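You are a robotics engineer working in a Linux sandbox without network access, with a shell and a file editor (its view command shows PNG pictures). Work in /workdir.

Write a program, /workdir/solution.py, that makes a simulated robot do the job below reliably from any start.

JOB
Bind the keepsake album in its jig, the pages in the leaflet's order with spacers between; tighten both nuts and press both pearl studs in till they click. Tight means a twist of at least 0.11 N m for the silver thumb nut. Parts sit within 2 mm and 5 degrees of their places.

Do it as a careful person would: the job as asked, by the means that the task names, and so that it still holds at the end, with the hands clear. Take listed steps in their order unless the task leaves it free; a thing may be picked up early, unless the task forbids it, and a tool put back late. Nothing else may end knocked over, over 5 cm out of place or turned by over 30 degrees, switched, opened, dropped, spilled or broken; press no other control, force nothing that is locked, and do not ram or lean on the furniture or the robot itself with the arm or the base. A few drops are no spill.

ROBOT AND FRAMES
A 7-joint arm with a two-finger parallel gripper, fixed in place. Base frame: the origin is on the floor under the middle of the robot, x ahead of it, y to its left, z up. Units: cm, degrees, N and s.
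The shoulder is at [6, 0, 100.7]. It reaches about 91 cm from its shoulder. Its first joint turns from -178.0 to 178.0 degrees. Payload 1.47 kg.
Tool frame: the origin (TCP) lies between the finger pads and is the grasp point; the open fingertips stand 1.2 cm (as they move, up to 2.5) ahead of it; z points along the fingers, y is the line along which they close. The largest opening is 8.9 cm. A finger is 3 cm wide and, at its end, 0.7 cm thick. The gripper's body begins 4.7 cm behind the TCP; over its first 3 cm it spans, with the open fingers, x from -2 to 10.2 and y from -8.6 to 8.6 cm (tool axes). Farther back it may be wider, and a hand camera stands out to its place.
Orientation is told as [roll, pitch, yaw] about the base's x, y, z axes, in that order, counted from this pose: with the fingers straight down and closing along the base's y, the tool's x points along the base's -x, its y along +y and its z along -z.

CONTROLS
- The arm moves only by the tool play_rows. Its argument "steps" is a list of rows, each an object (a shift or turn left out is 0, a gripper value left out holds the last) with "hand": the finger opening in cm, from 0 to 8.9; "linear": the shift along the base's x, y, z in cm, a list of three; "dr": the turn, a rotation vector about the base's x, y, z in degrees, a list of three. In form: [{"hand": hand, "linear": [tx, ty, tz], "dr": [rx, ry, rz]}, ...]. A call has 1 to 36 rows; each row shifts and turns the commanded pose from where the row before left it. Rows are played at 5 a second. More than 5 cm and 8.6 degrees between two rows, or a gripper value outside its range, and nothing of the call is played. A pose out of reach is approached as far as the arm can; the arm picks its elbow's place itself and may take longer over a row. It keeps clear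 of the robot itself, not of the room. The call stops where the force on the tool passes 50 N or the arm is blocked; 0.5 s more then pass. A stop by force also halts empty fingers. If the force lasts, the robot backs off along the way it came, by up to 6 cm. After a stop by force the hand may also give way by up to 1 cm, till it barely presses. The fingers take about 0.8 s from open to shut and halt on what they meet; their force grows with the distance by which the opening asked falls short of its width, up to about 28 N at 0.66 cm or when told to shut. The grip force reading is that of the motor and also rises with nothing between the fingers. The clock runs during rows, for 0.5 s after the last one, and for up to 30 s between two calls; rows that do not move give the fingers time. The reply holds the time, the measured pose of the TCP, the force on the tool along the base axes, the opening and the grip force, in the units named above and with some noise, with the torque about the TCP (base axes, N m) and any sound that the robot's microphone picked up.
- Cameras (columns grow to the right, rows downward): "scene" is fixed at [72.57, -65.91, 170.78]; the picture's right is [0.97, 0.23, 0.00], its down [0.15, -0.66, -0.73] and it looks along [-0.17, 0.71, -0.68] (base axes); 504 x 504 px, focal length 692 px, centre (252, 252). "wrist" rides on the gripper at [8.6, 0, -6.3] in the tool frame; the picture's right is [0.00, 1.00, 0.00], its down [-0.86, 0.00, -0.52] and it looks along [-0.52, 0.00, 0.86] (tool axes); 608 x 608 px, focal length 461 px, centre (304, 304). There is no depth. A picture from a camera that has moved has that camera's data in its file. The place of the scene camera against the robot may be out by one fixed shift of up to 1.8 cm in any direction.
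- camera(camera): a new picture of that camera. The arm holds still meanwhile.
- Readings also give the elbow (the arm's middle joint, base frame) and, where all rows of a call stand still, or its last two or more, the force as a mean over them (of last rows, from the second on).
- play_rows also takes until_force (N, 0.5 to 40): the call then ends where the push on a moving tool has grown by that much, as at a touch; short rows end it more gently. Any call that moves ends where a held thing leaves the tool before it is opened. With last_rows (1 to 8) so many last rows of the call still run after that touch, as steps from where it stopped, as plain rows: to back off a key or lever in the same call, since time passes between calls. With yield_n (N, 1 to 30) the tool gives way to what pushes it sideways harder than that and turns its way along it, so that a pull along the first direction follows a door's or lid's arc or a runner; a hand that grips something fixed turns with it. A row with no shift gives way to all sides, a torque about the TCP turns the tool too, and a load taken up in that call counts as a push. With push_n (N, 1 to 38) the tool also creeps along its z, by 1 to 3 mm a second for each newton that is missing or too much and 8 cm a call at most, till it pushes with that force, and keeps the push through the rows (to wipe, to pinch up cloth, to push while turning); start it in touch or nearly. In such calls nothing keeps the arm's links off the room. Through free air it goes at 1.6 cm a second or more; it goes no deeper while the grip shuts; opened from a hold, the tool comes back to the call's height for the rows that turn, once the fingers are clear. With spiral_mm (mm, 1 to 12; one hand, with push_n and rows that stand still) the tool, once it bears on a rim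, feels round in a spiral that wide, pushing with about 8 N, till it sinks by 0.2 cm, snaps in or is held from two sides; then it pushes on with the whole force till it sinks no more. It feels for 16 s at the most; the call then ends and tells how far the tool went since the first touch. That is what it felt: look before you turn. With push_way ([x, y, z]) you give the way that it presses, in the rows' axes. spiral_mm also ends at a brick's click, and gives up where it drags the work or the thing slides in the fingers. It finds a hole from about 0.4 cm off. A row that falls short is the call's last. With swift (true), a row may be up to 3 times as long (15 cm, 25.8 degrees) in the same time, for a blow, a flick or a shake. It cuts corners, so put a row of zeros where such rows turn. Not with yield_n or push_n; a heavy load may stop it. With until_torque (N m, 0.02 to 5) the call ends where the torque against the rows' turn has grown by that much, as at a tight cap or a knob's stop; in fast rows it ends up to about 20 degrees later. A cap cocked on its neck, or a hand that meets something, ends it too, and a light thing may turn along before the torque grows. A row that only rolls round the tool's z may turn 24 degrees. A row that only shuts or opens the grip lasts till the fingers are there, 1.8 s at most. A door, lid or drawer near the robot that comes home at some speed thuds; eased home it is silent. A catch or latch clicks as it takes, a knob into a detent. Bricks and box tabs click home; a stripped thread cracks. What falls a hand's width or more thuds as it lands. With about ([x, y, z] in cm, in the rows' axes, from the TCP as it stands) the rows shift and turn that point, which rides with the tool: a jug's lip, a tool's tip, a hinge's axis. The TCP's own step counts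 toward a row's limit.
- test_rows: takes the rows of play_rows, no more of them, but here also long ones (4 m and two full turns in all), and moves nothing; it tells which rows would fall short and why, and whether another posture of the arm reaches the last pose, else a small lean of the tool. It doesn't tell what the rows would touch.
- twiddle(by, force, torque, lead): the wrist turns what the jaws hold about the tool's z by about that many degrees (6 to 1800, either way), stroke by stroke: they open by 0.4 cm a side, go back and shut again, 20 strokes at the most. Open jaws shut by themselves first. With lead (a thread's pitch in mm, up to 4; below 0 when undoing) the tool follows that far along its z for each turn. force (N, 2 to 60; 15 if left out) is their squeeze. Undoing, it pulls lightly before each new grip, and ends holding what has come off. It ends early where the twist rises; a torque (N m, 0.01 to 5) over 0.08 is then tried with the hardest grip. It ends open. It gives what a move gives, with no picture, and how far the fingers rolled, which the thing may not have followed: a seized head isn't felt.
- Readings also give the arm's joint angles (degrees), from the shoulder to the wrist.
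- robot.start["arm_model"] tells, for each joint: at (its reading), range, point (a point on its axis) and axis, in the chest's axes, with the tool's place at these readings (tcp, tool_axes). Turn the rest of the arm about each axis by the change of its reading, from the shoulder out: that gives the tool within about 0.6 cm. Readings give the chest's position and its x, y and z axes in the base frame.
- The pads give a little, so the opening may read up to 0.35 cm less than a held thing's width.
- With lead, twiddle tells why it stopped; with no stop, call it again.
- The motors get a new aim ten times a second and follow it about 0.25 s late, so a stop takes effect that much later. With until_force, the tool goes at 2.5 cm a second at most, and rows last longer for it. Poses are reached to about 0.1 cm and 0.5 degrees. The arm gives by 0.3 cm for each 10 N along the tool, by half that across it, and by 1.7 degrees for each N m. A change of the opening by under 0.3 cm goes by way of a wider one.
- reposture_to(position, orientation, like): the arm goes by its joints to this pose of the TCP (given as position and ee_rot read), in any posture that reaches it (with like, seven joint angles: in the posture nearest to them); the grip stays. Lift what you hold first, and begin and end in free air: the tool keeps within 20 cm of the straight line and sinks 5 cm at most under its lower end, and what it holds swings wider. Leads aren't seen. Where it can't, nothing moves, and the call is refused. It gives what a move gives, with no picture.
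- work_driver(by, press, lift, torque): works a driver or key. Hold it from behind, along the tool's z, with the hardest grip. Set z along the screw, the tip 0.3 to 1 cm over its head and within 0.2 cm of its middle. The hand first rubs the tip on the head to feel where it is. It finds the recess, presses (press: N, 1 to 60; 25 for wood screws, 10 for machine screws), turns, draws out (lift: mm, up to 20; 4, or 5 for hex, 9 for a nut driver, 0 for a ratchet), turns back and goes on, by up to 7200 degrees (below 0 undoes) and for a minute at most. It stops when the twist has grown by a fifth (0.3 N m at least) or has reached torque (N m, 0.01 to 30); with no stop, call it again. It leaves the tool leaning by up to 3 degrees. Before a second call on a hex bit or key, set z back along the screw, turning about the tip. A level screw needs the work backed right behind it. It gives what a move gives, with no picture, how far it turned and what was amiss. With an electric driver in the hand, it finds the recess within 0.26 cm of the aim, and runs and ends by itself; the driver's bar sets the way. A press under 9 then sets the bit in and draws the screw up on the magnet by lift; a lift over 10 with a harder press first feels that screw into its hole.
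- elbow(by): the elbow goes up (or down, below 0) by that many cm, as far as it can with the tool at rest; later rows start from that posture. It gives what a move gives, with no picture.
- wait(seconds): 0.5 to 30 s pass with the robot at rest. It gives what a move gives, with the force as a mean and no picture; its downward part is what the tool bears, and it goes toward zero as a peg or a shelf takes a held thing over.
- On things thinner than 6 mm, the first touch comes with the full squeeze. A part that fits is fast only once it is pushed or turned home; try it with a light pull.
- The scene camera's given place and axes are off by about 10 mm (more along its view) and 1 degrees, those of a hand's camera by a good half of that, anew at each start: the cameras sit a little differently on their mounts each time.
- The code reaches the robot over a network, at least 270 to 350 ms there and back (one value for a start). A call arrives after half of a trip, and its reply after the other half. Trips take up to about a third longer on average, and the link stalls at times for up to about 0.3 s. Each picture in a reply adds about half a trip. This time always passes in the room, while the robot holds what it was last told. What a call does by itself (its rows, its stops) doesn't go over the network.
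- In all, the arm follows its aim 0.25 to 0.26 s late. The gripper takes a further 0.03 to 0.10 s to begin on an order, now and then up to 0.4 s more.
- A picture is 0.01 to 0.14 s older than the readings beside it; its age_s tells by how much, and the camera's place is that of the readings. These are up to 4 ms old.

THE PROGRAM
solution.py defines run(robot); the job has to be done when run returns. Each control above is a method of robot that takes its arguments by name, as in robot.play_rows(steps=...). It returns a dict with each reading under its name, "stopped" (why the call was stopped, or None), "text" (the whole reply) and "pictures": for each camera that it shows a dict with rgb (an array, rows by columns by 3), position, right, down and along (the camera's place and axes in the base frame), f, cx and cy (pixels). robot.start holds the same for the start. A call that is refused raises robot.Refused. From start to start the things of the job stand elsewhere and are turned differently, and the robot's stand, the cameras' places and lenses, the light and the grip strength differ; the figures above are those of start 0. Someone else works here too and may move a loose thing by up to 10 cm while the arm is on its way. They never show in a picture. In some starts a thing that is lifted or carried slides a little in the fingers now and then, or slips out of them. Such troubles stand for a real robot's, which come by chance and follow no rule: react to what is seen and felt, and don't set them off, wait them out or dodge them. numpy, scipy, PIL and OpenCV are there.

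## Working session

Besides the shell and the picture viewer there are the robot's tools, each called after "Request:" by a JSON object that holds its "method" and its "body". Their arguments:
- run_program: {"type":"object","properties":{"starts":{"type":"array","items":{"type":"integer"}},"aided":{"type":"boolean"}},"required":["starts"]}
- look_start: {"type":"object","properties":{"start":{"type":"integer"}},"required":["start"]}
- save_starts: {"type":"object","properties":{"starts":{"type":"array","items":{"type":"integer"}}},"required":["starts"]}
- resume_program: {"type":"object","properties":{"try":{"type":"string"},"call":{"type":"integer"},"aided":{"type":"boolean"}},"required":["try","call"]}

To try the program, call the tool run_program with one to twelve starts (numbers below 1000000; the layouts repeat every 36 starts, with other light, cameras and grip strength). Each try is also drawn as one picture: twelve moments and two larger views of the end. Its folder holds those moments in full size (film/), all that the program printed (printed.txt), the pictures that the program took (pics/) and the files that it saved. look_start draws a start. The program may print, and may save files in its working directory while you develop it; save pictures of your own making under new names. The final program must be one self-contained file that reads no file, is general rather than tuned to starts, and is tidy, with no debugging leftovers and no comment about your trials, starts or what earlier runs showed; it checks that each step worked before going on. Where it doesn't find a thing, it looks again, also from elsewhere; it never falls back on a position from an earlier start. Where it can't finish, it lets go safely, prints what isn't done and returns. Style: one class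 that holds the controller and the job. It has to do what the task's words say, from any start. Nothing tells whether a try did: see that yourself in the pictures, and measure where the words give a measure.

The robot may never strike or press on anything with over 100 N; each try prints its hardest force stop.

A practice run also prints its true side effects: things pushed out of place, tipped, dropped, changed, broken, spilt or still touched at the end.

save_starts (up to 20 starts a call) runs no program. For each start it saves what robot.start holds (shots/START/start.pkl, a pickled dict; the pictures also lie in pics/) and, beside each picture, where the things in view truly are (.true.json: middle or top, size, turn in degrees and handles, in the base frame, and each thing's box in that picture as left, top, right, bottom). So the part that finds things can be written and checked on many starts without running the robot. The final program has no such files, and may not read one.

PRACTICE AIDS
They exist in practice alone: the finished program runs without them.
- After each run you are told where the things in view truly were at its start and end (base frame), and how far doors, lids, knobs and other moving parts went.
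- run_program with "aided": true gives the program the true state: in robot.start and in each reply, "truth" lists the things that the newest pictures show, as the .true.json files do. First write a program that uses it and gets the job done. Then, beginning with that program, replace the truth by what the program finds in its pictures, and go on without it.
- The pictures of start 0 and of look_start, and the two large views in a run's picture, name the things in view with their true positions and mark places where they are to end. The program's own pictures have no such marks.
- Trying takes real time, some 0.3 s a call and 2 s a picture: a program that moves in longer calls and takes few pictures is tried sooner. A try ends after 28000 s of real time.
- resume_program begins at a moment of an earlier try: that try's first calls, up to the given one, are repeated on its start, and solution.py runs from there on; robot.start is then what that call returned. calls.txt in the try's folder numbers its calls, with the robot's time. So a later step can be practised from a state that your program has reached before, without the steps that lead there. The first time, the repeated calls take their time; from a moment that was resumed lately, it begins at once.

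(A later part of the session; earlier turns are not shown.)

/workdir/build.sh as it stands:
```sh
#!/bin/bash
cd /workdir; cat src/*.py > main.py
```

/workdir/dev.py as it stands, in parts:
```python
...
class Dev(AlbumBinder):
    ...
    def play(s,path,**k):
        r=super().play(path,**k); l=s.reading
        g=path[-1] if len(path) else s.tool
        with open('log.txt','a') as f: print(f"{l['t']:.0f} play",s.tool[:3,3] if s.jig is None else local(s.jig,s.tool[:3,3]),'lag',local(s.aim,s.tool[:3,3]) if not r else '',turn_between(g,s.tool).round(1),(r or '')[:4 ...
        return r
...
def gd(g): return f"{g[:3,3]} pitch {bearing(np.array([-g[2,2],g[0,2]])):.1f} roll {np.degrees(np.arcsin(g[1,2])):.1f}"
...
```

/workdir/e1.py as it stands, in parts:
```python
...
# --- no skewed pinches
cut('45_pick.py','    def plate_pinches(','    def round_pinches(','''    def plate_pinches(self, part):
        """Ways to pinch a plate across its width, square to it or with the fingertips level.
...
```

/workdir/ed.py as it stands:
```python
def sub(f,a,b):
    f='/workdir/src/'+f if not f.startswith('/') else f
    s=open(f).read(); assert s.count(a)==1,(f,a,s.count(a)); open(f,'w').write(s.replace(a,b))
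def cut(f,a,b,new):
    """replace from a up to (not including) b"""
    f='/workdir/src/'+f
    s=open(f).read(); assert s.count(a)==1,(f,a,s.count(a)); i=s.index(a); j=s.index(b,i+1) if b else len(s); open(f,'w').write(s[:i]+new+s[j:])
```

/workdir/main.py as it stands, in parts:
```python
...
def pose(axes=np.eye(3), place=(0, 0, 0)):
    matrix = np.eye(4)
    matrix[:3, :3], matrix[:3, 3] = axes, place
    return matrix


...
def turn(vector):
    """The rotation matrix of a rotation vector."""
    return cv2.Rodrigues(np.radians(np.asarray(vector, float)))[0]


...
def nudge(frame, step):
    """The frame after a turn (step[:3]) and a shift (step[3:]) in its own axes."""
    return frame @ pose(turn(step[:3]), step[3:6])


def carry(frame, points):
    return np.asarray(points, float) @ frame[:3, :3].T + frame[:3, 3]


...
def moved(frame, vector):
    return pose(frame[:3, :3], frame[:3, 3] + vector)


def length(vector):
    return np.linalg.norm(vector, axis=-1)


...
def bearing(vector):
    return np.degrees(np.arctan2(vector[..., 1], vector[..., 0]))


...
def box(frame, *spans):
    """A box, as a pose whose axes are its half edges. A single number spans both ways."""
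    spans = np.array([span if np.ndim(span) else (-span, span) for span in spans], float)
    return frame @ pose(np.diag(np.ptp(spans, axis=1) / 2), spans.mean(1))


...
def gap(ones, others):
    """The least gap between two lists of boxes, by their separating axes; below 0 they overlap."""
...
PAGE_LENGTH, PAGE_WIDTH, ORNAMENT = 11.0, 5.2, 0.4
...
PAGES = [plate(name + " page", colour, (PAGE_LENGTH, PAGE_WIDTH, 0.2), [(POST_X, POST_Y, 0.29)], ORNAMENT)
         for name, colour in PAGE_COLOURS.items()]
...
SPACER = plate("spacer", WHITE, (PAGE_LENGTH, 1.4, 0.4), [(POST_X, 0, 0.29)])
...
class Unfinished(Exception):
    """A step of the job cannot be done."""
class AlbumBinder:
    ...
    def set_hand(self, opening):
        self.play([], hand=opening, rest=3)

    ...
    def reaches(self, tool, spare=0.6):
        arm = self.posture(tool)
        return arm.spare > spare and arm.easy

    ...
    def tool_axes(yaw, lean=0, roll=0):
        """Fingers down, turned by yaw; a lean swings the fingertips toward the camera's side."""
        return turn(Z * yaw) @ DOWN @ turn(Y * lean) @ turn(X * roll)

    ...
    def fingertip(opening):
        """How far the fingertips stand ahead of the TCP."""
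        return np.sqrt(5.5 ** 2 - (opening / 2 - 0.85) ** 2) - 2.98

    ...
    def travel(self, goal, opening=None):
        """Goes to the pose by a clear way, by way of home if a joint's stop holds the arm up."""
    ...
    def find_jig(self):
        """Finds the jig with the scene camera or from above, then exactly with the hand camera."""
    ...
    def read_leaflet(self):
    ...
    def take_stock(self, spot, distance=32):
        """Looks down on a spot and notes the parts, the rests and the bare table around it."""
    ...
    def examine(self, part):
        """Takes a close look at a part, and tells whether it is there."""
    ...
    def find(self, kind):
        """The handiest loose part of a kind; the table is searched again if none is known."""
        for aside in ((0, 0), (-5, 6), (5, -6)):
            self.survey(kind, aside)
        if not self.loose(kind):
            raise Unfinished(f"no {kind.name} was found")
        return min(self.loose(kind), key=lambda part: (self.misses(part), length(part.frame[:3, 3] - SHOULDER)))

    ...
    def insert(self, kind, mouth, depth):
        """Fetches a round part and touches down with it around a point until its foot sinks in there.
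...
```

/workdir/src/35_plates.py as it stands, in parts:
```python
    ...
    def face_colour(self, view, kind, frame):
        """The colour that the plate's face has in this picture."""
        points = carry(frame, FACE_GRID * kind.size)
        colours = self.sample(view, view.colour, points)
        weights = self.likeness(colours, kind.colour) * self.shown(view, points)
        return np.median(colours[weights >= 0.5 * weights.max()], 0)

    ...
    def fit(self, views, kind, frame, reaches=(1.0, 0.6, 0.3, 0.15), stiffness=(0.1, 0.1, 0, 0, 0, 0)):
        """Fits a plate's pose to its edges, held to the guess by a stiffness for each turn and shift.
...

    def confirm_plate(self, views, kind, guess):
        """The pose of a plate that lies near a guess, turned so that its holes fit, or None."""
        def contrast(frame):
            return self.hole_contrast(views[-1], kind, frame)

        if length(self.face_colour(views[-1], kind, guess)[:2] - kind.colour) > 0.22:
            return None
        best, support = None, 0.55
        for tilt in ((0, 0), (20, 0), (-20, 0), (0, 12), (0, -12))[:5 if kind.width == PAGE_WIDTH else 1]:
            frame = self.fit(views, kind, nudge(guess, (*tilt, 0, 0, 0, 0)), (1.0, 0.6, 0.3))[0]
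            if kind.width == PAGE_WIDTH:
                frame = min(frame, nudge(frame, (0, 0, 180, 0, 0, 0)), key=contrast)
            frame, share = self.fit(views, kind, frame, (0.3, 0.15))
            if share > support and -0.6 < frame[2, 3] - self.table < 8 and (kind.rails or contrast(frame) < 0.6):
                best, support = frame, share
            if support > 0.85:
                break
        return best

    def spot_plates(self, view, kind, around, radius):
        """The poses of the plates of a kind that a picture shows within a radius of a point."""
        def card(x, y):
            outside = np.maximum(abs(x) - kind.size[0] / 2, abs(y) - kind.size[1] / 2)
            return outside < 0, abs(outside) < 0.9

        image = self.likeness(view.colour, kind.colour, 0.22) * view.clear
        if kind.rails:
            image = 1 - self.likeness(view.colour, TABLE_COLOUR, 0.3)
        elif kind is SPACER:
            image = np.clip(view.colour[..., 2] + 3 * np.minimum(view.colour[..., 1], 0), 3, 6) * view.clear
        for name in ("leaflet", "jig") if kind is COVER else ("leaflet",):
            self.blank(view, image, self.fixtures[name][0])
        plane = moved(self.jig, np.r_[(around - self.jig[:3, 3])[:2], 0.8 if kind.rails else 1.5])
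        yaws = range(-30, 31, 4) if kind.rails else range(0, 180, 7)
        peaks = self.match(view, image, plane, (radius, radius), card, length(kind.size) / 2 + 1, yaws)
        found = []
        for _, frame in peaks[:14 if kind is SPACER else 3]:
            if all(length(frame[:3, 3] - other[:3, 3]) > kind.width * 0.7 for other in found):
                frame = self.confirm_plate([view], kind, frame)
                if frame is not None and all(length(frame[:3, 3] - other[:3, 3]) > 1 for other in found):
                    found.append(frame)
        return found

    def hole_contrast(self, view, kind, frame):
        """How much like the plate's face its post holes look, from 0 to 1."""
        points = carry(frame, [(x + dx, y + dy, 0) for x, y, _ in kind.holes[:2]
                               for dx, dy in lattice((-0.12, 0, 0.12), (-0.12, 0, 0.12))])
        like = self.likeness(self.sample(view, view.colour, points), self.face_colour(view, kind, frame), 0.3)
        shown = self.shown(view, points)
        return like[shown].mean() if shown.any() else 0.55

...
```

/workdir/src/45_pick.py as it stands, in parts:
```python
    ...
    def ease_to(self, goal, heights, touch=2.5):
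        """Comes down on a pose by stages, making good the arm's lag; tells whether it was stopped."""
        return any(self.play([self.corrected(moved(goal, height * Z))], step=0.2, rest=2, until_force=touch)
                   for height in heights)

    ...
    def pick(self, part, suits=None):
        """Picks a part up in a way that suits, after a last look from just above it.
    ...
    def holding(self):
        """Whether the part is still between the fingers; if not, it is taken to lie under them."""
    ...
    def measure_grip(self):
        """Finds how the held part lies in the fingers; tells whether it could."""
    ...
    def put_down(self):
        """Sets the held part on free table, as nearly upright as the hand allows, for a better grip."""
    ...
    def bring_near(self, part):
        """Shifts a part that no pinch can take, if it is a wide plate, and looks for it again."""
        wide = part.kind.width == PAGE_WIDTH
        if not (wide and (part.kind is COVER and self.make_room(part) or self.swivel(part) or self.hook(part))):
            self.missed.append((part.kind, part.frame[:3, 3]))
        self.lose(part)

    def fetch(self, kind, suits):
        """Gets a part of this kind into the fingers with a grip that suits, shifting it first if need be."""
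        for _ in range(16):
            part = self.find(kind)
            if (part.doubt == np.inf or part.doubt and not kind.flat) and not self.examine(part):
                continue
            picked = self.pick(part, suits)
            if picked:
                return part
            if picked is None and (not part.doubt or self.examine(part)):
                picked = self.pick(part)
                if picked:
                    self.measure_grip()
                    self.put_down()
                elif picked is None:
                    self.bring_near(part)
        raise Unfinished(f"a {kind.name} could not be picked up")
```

```bash
cd /workdir && grep -A32 -m1 "v43 " runs/035_start10/steps.txt | sed 's/  */ /g; s/stopped in row.*//' | cut -c1-170 | head -24; grep -B4 -m2 "held thing left" runs/033_start1/log.txt | sed 's/  */ /g; s/lag \[[^]]*\]//; s/\[[-0-9 ]*\]$//' | cut -c1-150 | tail -6;  cat runs/035_*/steps.txt | grep -E "on_posts" | sed 's/  */ /g' | awk '{print $4,$5,$6,$7,$8,$9,$10}' | grep -c False; cat runs/035_*/steps.txt | grep -c on_posts;  grep -c ease_to runs/035_*/steps.txt | tr '\n' ' '
```

```text
510 v43 pick: False purple page [ 21.78 -13.97 1.39] yaw -99.6 tilt [7.7 1.1]
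534 v44 grip_at: True purple page [ 21.79 -14.01 1.43] yaw -99.7 tilt [7.4 1.6] lean 9 yaw -145 d0.14 o5.06 [0.07 0.01 2.34] pitch -6.8 roll 0.5
539 v45 measure_grip: True [ 0.15 -0.03 2.33] pitch -6.4 roll -0.3 (array([1. , 1. , 0.92, 1. , 0.92]), np.float64(-0.01))
547 v45 ease_to: stopped at [-0.02 0.08 -0.12] F [-1.2, -0.9, 0.9] 
551 v46 measure_grip: True [ 0.15 -0.03 2.32] pitch -5.5 roll -0.3 (array([1. , 1. , 0.92, 1. , 0.92]), np.float64(0.08))
558 v46 ease_to: stopped at [-0.03 -0.1 -0.32] F [-0.4, 0.5, 0.2] 
567 v47 on_posts: purple page [-0.01 0.04 0.03] yaw -0.4 tilt [-0.3 -0.3] [0.92 1. 0.75 0.83 1. ]
585 v48 grip_at: True spacer [-14.83 4.29 2.01] yaw 175.5 tilt [0.1 0. ] lean 0 yaw -49 d0.55 o1.4 [ 0.04 -0.06 1.98] pitch 0.1 roll -0.2
592 v49 measure_grip: True [ 0.09 -0.01 1.97] pitch 0.0 roll -0.3 (array([1., 1., 1., 1., 1.]), np.float64(-0.28))
612 v50 on_posts: spacer [-0.07 -0.05 0.04] yaw -0.4 tilt [-0. -0.5] [0.92 1. 1. 1. 0.75]
631 v51 grip_at: True front cover [35.85 9.8 1.45] yaw -89.6 tilt [10.1 -6.9] lean 52 yaw -133 d0.55 o5.19 [-0.63 -0.03 2.64] pitch 58.1 roll -0.2
638 v52 measure_grip: True [-0.58 -0.02 2.71] pitch 57.8 roll -0.2 (array([1. , 1. , 0.83, 0.91]), np.float64(-0.12))
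659 v53 on_posts: front cover [0.02 0. 0.06] yaw -0.4 tilt [-1. -0.3] [0.92 0.96 0.92 1. 0.91]
666 v55 view_album: [0.13 0.23 4.81] yaw -0.4 tilt [-0.2 -0.6]
680 v57 examine: True thumb nut [-30.85 -14.59 0.65] yaw 44.9 tilt [-0. 0.]
698 v58 ease_to: stopped at [0.02 0. 0.24] F [0.0, -0.3, -0.3] 
702 v58 grip_at: False thumb nut [-30.85 -14.59 0.65] yaw 44.9 tilt [-0. 0.] lean 0 yaw -165 d0.40 o2.45 
702 v58 pick: False thumb nut [-30.85 -14.59 0.65] yaw 44.9 tilt [-0. 0.]
713 v60 examine: True thumb nut [-30.85 -14.55 0.65] yaw 44.9 tilt [-0. -0.]
735 v61 grip_at: True thumb nut [-30.85 -14.55 0.65] yaw 44.9 tilt [-0. -0.] lean 0 yaw -165 d0.40 o1.77 [-0.02 0.07 2.12] pitch -0.1 roll 0.3
741 v62 measure_grip: True [ 0.03 -0.01 2.09] pitch 0.9 roll -0.0 (array([0.86, 0.77, 0.92, 0.93]), np.float64(0.0))
754 v62 ease_to: stopped at [ 0.1 -0.08 0.23] F [0.6, -0.5, 0.2] 
763 v64 ease_to: stopped at [ 0.07 0.06 -0.01] F [-0.4, 0.4, 0.1] 
772 v66 ease_to: stopped at [0. 0.04 0. ] F [-0.4, 0.2, 0.4] 
143 play [ 0.26 -16.02 4.23]  [-0.1 0. 0. ] F [-0.6, 0.3, 0.7] o 2.57 
145 play [ -0.02 -15.96 3.67]  [-0.3 0. 0. ] F [0.9, -0.2, 0.1] o 2.57 
148 play [ 0.09 -15.97 2.79]  [-0.3 -0.1 0. ] F [-1.1, 0.1, 0.4] o 2.57 
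150 play [ 0.2 -16.02 2.87]  [0. 0. 0.] F [0.9, -0.6, 2.3] o 0.0 
151 play [ 0.1 -16.09 3.1 ]  stopped in row 2: the held thing left th F [0.1, -1.0, 0.0] o 0.0 
1
114
runs/035_start1/steps.txt:12 runs/035_start10/steps.txt:19 runs/035_start18/steps.txt:1 runs/035_start2/steps.txt:0 runs/035_start25/steps.txt:24 runs/035_start26/steps.txt:19 runs/035_start28/steps.txt:0 runs/035_start3/steps.txt:0 runs/035_start30/steps.txt:22 runs/035_start35/steps.txt:3 runs/035_start4/steps.txt:20 runs/035_start8/steps.txt:12 
```

```bash
cd /workdir && python - <<'EOF'
from ed import *
cut('35_plates.py','    def confirm_plate(','    def spot_plates(','''    def confirm_plate(self, views, kind, guess):
        """The pose of a plate that lies near a guess, turned so that its holes fit, or None."""
        amiss = length(self.face_colour(views[-1], kind, guess)[:2] - kind.colour)
        if amiss > (0.12 if kind is SPACER else 0.22):
            return None
        wide, best, merit = kind.width == PAGE_WIDTH, None, -np.inf
        for tilt in ((0, 0), (20, 0), (-20, 0), (0, 12), (0, -12), (45, 0), (-45, 0)) if wide else ((0, 0),):
            rough = self.fit(views, kind, nudge(guess, (*tilt, 0, 0, 0, 0)), (1.0, 0.6, 0.3))[0]
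            for yaw in (0, 180) if wide else (0,):
                frame, share = self.fit(views, kind, nudge(rough, (0, 0, yaw, 0, 0, 0)), (0.3, 0.15))
                contrast = 0 if kind.rails else self.hole_contrast(views[-1], kind, frame)
                if (share > 0.55 and contrast < 0.6 and share - contrast / 2 > merit
                        and -0.6 < frame[2, 3] - self.table < 8):
                    best, merit = frame, share - contrast / 2
            if merit > 0.8:
                break
        return best

''')
cut('45_pick.py','            if picked is None and (not part.doubt','        raise Unfinished(f"a {kind.name} could not be picked','''            if picked is None:
                self.rearrange(part)
''')
sub('45_pick.py','    def fetch(','''    def rearrange(self, part):
        """Deals with a part that offers no suitable grip: by a closer look around it, or by shifting it."""
        body = [box(part.frame, *part.kind.spans)]
        doubtful = [other for other in self.parts if other.doubt and not other.done and other is not part
                    and gap([box(other.frame, *other.kind.spans)], body) < 1.5]
        for other in [part] if part.doubt else doubtful:
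            self.examine(other)
        if part.doubt == 0 and not doubtful and part in self.parts:
            pass

    def fetch(''')
cut('45_pick.py','    def rearrange(','    def fetch(','''    def rearrange(self, part):
        """Deals with a part that offers no suitable grip: by a closer look around it, or by shifting it."""
        body = [box(part.frame, *part.kind.spans)]
        doubtful = [part] if part.doubt else [
            other for other in self.parts
            if other.doubt and not other.done and gap([box(other.frame, *other.kind.spans)], body) < 1.5]
        for other in doubtful:
            self.examine(other)
        if not doubtful:
            picked = self.pick(part)
            if picked:
                self.measure_grip()
                self.put_down()
            elif picked is None:
                self.bring_near(part)

''')
sub('45_pick.py','for _ in range(16):','for _ in range(20):')
EOF
./build.sh
cat > solution.py <<'EOF'
import sys; sys.path.insert(0,'/workdir')
from dev import *
import dev
def run(robot):
    c=Dev(robot); c.find_jig(); c.read_leaflet(); c.take_stock(carry(c.jig,(0,-3,0)),34); c.take_stock(carry(c.jig,(28,-3,0)),40)
    kind=PAGES[4]
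    part=c.fetch(kind,lambda g:True); c.measure_grip(); c.put_down()
    for name,pre,lean,close,push in (('a',0.3,0,1.5,0),('b',0.6,0,1.5,0),('c',0.1,0,1.5,8),('d',0.3,14,1.5,0),('e',0.3,0,0.45,0),('f',0.6,22,1.5,0),('g',0.15,0,1.5,0),('h',0.6,0,0.45,0),('i',0.9,0,1.5,0)):
        part=c.find(kind)
        if not c.examine(part): continue
        flat=pose(turn(Z*bearing(part.frame[:3,0])),(*part.frame[:2,3],c.table))
        opts=[]
        for side in (0,180):
            axes=c.tool_axes(bearing(flat[:3,0])+side,lean)
            opts.append(pose(axes,flat[:3,3]+Z*1.48*abs(axes[2,0])-c.fingertip(5.9)*axes[:,2]))
        T=max(opts,key=lambda T:c.reaches(T)+0.1*T[:3,1]@c.tool[:3,1])
        if not c.travel(moved(T,3*Z),5.9): print(name,'no way'); continue
        c.ease_to(T,(1.6,1.0,0.1)); c.play([moved(c.aim,-(pre+0.1)*Z)],step=0.2,rest=3); f1=c.reading['ft_force'][2]; z1=c.tool[2,3]-T[2,3]
        if push: c.play([],hand=5.2-close,rest=6,push_n=push)
        else: c.set_hand(5.2-close)
        f2=c.reading['ft_force'][2]; o1=c.reading['opening']; z2=c.tool[2,3]-T[2,3]
        c.held,part.grip=part,np.linalg.inv(c.tool)@part.frame
        c.play([moved(c.tool,0.6*Z)],step=0.3,rest=0); c.play([moved(c.aim,2.4*Z)],step=1.2); o2=c.reading['opening']; m=''
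        if c.holding():
            c.measure_grip(); m=gd(part.grip); A=c.aim
            for k in range(2): c.play([moved(A,8*Z),pose(turn(Z*25)@A[:3,:3],A[:3,3]+(8,-8,8)),moved(A,8*Z),A],step=4.5)
            m+=f" o3 {c.reading['opening']}"
            if c.holding(): c.measure_grip(); m+=' '+gd(part.grip); c.put_down()
        part.doubt=np.inf
        with open('exp.txt','a') as f: print(name,f"F {f1} {f2} z {z1:.2f} {z2:.2f} o {o1} {o2} {m}",file=f)
EOF
```

```text
(no output)
```

Request:
{"method": "run_program", "body": {"starts": [5,7,9,11,12], "aided": true}}

```text
start 5: the program crashed; ended at 76 s after 34 calls; force stops 0; side effects: album page purple is still touched; picture: runs/036_start5/film.png
truly, at the start (base frame, cm): spacer strip middle [30.8, 26.9, 75.8], turned -45.0 degrees; pink page middle [71.6, 0.2, 75.9], turned -45.0 degrees; spacer strip middle [33.6, 29.8, 75.8], turned -45.0 degrees; yellow page middle [67.8, 15.6, 75.9], turned -45.0 degrees; spacer strip middle [36.4, 32.6, 75.8], turned -45.0 degrees; green page middle [65.8, -5.6, 75.9], turned -45.0 degrees; spacer strip middle [39.2, 35.4, 75.8], turned -45.0 degrees; blue page middle [62.0, 9.8, 75.9], turned -45.0 degrees; spacer strip middle [42.1, 38.3, 75.8], turned -45.0 degrees; purple page middle [56.2, 4.0, 75.9], turned -45.0 degrees; spacer strip middle [44.9, 41.1, 75.8], turned -45.0 degrees; front cover middle [79.1, 7.4, 75.8], turned -66.0 degrees; silver thumb nut middle [46.0, 58.3, 74.5], turned -34.0 degrees; pearl stud middle [51.0, 14.2, 74.8], turned 143.0 degrees; silver thumb nut middle [41.1, 16.1, 74.5], turned -96.0 degrees; page rest middle [66.8, 5.0, 74.8], turned -45.0 degrees
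truly, at the end (base frame, cm): spacer strip middle [30.8, 26.9, 75.8], turned -45.0 degrees; pink page middle [71.6, 0.2, 75.9], turned -45.0 degrees; spacer strip middle [33.6, 29.8, 75.8], turned -45.0 degrees; yellow page middle [67.8, 15.6, 75.9], turned -45.0 degrees; spacer strip middle [36.4, 32.6, 75.8], turned -45.0 degrees; green page middle [65.8, -5.6, 75.9], turned -45.0 degrees; spacer strip middle [39.2, 35.4, 75.8], turned -45.0 degrees; blue page middle [62.0, 9.8, 75.9], turned -45.0 degrees; purple page middle [56.2, 4.1, 78.9], turned -44.0 degrees; front cover middle [79.1, 7.4, 75.8], turned -66.0 degrees; silver thumb nut middle [41.1, 16.1, 74.5], turned -96.0 degrees; pearl stud middle [24.1, 39.1, 74.8], turned -161.0 degrees; page rest middle [66.8, 5.0, 74.8], turned -45.0 degrees; album leaflet middle [67.0, 38.0, 87.3], turned -46.0 degrees; spacer rest middle [35.6, 36.2, 74.8], turned -45.0 degrees; pencil case middle [99.0, 12.5, 77.0], turned -51.0 degrees
Traceback (most recent call last):
  File "solution.py", line 7, in run
    part=c.fetch(kind,lambda g:True); c.measure_grip(); c.put_down()
                                                        ~~~~~~~~~~^^
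  File "/workdir/dev.py", line 69, in f
    r=base(s,*a,**k)
  File "/workdir/main.py", line 1144, in put_down
    raise Unfinished(f"there was no room to put the {kind.name} down")
main.Unfinished: there was no room to put the purple page down

start 7: the program ran to its end; ended at 394 s after 193 calls; force stops 0; side effects: none; picture: runs/036_start7/film.png
truly, at the start (base frame, cm): spacer strip middle [27.2, 30.5, 75.8], turned -45.0 degrees; pink page middle [69.8, 2.1, 75.9], turned -46.0 degrees; spacer strip middle [30.0, 33.3, 75.8], turned -45.0 degrees; yellow page middle [66.2, 17.6, 75.9], turned -46.0 degrees; spacer strip middle [32.9, 36.1, 75.8], turned -45.0 degrees; green page middle [63.9, -3.6, 75.9], turned -46.0 degrees; spacer strip middle [35.7, 39.0, 75.8], turned -45.0 degrees; blue page middle [60.3, 11.8, 75.9], turned -46.0 degrees; spacer strip middle [38.5, 41.8, 75.8], turned -45.0 degrees; purple page middle [54.4, 6.1, 75.9], turned -46.0 degrees; spacer strip middle [41.4, 44.6, 75.8], turned -45.0 degrees; front cover middle [82.6, 1.6, 75.1], turned 132.0 degrees; silver thumb nut middle [39.4, 20.9, 74.5], turned -98.0 degrees; pearl stud middle [36.9, 26.2, 74.8], turned 67.0 degrees; silver thumb nut middle [43.8, 56.3, 74.5], turned -103.0 degrees; pearl stud middle [39.3, 29.0, 74.8], turned -98.0 degrees
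truly, at the end (base frame, cm): spacer strip middle [27.2, 30.5, 75.8], turned -45.0 degrees; pink page middle [70.0, 1.9, 75.9], turned -46.0 degrees; spacer strip middle [30.0, 33.3, 75.8], turned -45.0 degrees; yellow page middle [66.2, 17.6, 75.9], turned -46.0 degrees; spacer strip middle [32.9, 36.1, 75.8], turned -45.0 degrees; green page middle [63.9, -3.6, 75.9], turned -46.0 degrees; spacer strip middle [35.7, 39.0, 75.8], turned -45.0 degrees; blue page middle [60.3, 11.8, 75.9], turned -46.0 degrees; spacer strip middle [38.5, 41.8, 75.8], turned -45.0 degrees; purple page middle [48.1, 11.8, 74.8], turned -120.0 degrees; spacer strip middle [41.4, 44.6, 75.8], turned -45.0 degrees; front cover middle [82.6, 1.5, 75.1], turned 132.0 degrees; silver thumb nut middle [39.4, 20.9, 74.5], turned -98.0 degrees; pearl stud middle [36.9, 26.2, 74.8], turned 67.0 degrees; silver thumb nut middle [43.8, 56.3, 74.5], turned -103.0 degrees; pearl stud middle [39.3, 29.0, 74.8], turned -98.0 degrees

start 9: the program ran to its end; ended at 269 s after 127 calls; force stops 0; side effects: none; picture: runs/036_start9/film.png
truly, at the start (base frame, cm): spacer strip middle [30.8, 34.0, 75.8], turned -45.0 degrees; pink page middle [70.4, 8.3, 75.9], turned -48.0 degrees; spacer strip middle [33.6, 36.8, 75.8], turned -45.0 degrees; yellow page middle [67.3, 23.9, 75.9], turned -48.0 degrees; spacer strip middle [36.4, 39.7, 75.8], turned -45.0 degrees; green page middle [64.3, 2.8, 75.9], turned -48.0 degrees; spacer strip middle [39.2, 42.5, 75.8], turned -45.0 degrees; blue page middle [61.2, 18.4, 75.9], turned -48.0 degrees; spacer strip middle [42.1, 45.3, 75.8], turned -45.0 degrees; purple page middle [55.2, 12.9, 75.9], turned -48.0 degrees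; spacer strip middle [44.9, 48.2, 75.8], turned -45.0 degrees; front cover middle [80.2, 15.4, 75.4], turned 136.0 degrees; silver thumb nut middle [43.9, 21.0, 74.5], turned -98.0 degrees; pearl stud middle [19.7, 38.9, 74.8], turned -117.0 degrees; silver thumb nut middle [48.7, 22.8, 74.5], turned -97.0 degrees; pearl stud middle [37.5, 24.0, 74.8], turned -2.0 degrees
truly, at the end (base frame, cm): pink page middle [70.4, 8.3, 75.9], turned -48.0 degrees; yellow page middle [67.3, 23.9, 75.9], turned -48.0 degrees; spacer strip middle [36.4, 39.7, 75.8], turned -45.0 degrees; green page middle [64.3, 2.8, 75.9], turned -48.0 degrees; spacer strip middle [39.2, 42.5, 75.8], turned -45.0 degrees; spacer strip middle [42.1, 45.3, 75.8], turned -45.0 degrees; purple page middle [78.4, -5.2, 74.3], turned -130.0 degrees; spacer strip middle [44.9, 48.2, 75.8], turned -45.0 degrees; front cover middle [80.2, 15.4, 75.4], turned 136.0 degrees; silver thumb nut middle [43.9, 21.0, 74.5], turned -98.0 degrees; silver thumb nut middle [48.7, 22.8, 74.5], turned -97.0 degrees; page rest middle [65.8, 13.4, 74.8], turned -48.0 degrees; pencil case middle [99.0, 19.5, 77.0], turned -51.0 degrees
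i no way

start 11: the program crashed; ended at 74 s after 34 calls; force stops 0; side effects: album page purple is still touched; picture: runs/036_start11/film.png
truly, at the start (base frame, cm): spacer strip middle [30.8, 26.9, 75.8], turned -45.0 degrees; pink page middle [73.7, -1.5, 75.9], turned -46.0 degrees; spacer strip middle [33.6, 29.8, 75.8], turned -45.0 degrees; yellow page middle [70.2, 14.0, 75.9], turned -46.0 degrees; spacer strip middle [36.4, 32.6, 75.8], turned -45.0 degrees; green page middle [66.9, -7.8, 75.9], turned 121.0 degrees; spacer strip middle [39.2, 35.4, 75.8], turned -45.0 degrees; blue page middle [62.4, 9.3, 75.7], turned -50.0 degrees; spacer strip middle [42.1, 38.3, 75.8], turned -45.0 degrees; purple page middle [56.4, 3.1, 75.7], turned 141.0 degrees; spacer strip middle [44.9, 41.1, 75.8], turned -45.0 degrees; front cover middle [87.2, -0.5, 75.2], turned 165.0 degrees; silver thumb nut middle [48.1, 11.5, 74.5], turned 72.0 degrees; pearl stud middle [27.0, 41.8, 74.8], turned -31.0 degrees; silver thumb nut middle [38.2, 17.0, 74.5], turned 116.0 degrees; pearl stud middle [19.6, 31.1, 74.8], turned -117.0 degrees
truly, at the end (base frame, cm): pink page middle [73.7, -1.5, 75.9], turned -46.0 degrees; yellow page middle [70.2, 14.0, 75.9], turned -46.0 degrees; green page middle [66.9, -7.8, 75.9], turned 121.0 degrees; blue page middle [62.4, 9.3, 75.7], turned -50.0 degrees; purple page middle [56.5, 3.1, 78.7], turned 141.0 degrees; front cover middle [87.2, -0.5, 75.2], turned 165.0 degrees; silver thumb nut middle [48.1, 11.5, 74.5], turned 72.0 degrees; pearl stud middle [27.0, 41.8, 74.8], turned -31.0 degrees; silver thumb nut middle [38.2, 17.0, 74.5], turned 116.0 degrees; pearl stud middle [19.6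, 31.1, 74.8], turned -117.0 degrees; page rest middle [69.0, 3.4, 74.8], turned -46.0 degrees; album leaflet middle [68.6, 37.2, 87.3], turned -45.0 degrees; spacer rest middle [35.6, 36.2, 74.8], turned -45.0 degrees; pencil case middle [99.0, 12.5, 77.0], turned -51.0 degrees
Traceback (most recent call last):
  File "solution.py", line 7, in run
    part=c.fetch(kind,lambda g:True); c.measure_grip(); c.put_down()
                                                        ~~~~~~~~~~^^
  File "/workdir/dev.py", line 69, in f
    r=base(s,*a,**k)
  File "/workdir/main.py", line 1144, in put_down
    raise Unfinished(f"there was no room to put the {kind.name} down")
main.Unfinished: there was no room to put the purple page down

start 12: the program ran to its end; ended at 303 s after 146 calls; force stops 0; side effects: none; picture: runs/036_start12/film.png
truly, at the start (base frame, cm): spacer strip middle [27.2, 23.4, 75.8], turned -45.0 degrees; pink page middle [69.2, -3.5, 75.9], turned -42.0 degrees; spacer strip middle [30.0, 26.2, 75.8], turned -45.0 degrees; yellow page middle [64.4, 11.6, 75.9], turned -42.0 degrees; spacer strip middle [32.9, 29.1, 75.8], turned -45.0 degrees; green page middle [63.7, -9.7, 75.9], turned -42.0 degrees; spacer strip middle [35.7, 31.9, 75.8], turned -45.0 degrees; blue page middle [59.0, 5.5, 75.9], turned -42.0 degrees; spacer strip middle [38.5, 34.7, 75.8], turned -45.0 degrees; purple page middle [53.6, -0.6, 75.9], turned -42.0 degrees; spacer strip middle [41.4, 37.6, 75.8], turned -45.0 degrees; front cover middle [82.4, 1.1, 75.4], turned 6.0 degrees; silver thumb nut middle [42.8, 8.1, 74.5], turned -50.0 degrees; pearl stud middle [21.6, 22.9, 74.8], turned -150.0 degrees; silver thumb nut middle [25.0, 42.4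, 74.5], turned 26.0 degrees; pearl stud middle [19.5, 26.8, 74.8], turned -96.0 degrees
truly, at the end (base frame, cm): pink page middle [69.2, -3.5, 75.9], turned -42.0 degrees; spacer strip middle [30.0, 26.2, 75.8], turned -45.0 degrees; yellow page middle [64.4, 11.6, 75.9], turned -42.0 degrees; spacer strip middle [32.9, 29.1, 75.8], turned -45.0 degrees; green page middle [63.7, -9.7, 75.9], turned -42.0 degrees; spacer strip middle [35.7, 31.9, 75.8], turned -45.0 degrees; blue page middle [59.0, 5.5, 75.9], turned -42.0 degrees; spacer strip middle [38.5, 34.7, 75.8], turned -45.0 degrees; purple page middle [41.4, 12.9, 74.3], turned 52.0 degrees; spacer strip middle [41.4, 37.6, 75.8], turned -45.0 degrees; front cover middle [82.4, 1.1, 75.4], turned 6.0 degrees; silver thumb nut middle [25.0, 42.4, 74.5], turned 26.0 degrees; back cover middle [48.8, 21.6, 77.2], turned -45.0 degrees; spacer rest middle [32.1, 32.7, 74.8], turned -45.0 degrees; page rest middle [64.1, 1.0, 74.8], turned -42.0 degrees; album leaflet middle [63.1, 35.6, 87.3], turned -45.0 degrees
```

```bash
cd /workdir; cat runs/036_*/exp.txt | sort | sed 's/  */ /g; s/pitch/p/g; s/roll/r/g' | cut -c1-140
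```

```text
a F 4.3 1.8 z 0.07 0.63 o 3.66 3.66 
a F 8.4 13.2 z 0.06 0.23 o 5.21 5.21 [-0.23 -0.02 2.06] p -0.2 r -0.4 o3 3.72
a F 9.8 14.8 z -0.01 0.17 o 5.22 5.22 [0.04 0.01 2.01] p 0.2 r 0.0 o3 3.67
b F 11.3 16.5 z -0.01 0.17 o 5.21 5.21 [-0.12 0.02 2. ] p 0.1 r 0.2 o3 5.21 [-0.12 0.02 2.01] p 0.2 r 0.3
b F 7.6 2.0 z 0.06 0.61 o 3.67 3.67 
c F 3.3 7.2 z 0.08 0.25 o 5.2 5.2 [-0.12 -0.01 2.1 ] p 0.4 r -0.1 o3 5.2 [-0.11 -0.01 2.09] p 0.5 r -0.1
c F 4.7 8.6 z 0.02 0.15 o 5.2 5.2 [-0.07 0.01 2.04] p 0.2 r -0.0 o3 5.2 [-0.06 0.01 2.03] p 0.3 r -0.2
c F 5.3 0.4 z 0.08 0.66 o 3.68 3.62 
d F 10.8 19.3 z 0.05 0.23 o 5.2 5.2 [-0.17 -0.01 2.35] p 13.3 r -0.4 o3 3.68
d F 6.0 8.9 z 0.02 0.17 o 5.21 5.21 [0.05 0.01 2.39] p 14.4 r 0.0 o3 5.21 [-0.02 0. 2.55] p 19.0 r 0.5
e F 11.9 15.8 z 0.06 0.23 o 5.21 5.21 [-0.17 -0.01 2.03] p -0.3 r -0.0 o3 4.76 [-0.17 -0.01 2.03] p -0.3 r -0.0
e F 4.4 6.2 z 0.08 0.20 o 5.19 5.19 [-0.04 -0.01 2.08] p 0.4 r -0.2 o3 4.7 [-0.04 -0.01 2.08] p 0.4 r -0.2
e F 5.9 10.0 z 1.78 1.94 o 5.18 5.18 [-0.04 0.01 1.55] p 0.2 r -0.3 o3 5.18 [-0.02 0.01 1.59] p 0.4 r -0.4
f F 17.6 23.5 z -0.03 0.16 o 5.21 5.21 [ 0.02 -0.01 2.58] p 22.2 r 0.1 o3 5.21 [-0.01 -0.01 2.62] p 22.3 r 0.3
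g F 2.6 1.6 z 0.08 0.59 o 3.73 3.73 
g F 3.3 4.4 z 0.01 0.18 o 5.19 5.19 [0.02 0.01 2.04] p 0.1 r 0.0 o3 5.19 [0.02 0.01 2.03] p 0.2 r -0.0
g F 6.4 13.4 z 0.06 0.23 o 5.19 5.19 [-0.15 -0.01 2.06] p -0.2 r -0.0 o3 3.69
h F 13.8 17.2 z -0.01 0.15 o 5.21 5.21 [-0.17 0.01 1.98] p -0.0 r 0.1 o3 4.8 [-0.17 0.01 1.98] p -0.0 r 0.1
i F 22.8 26.3 z -0.00 0.22 o 5.19 3.67 
```

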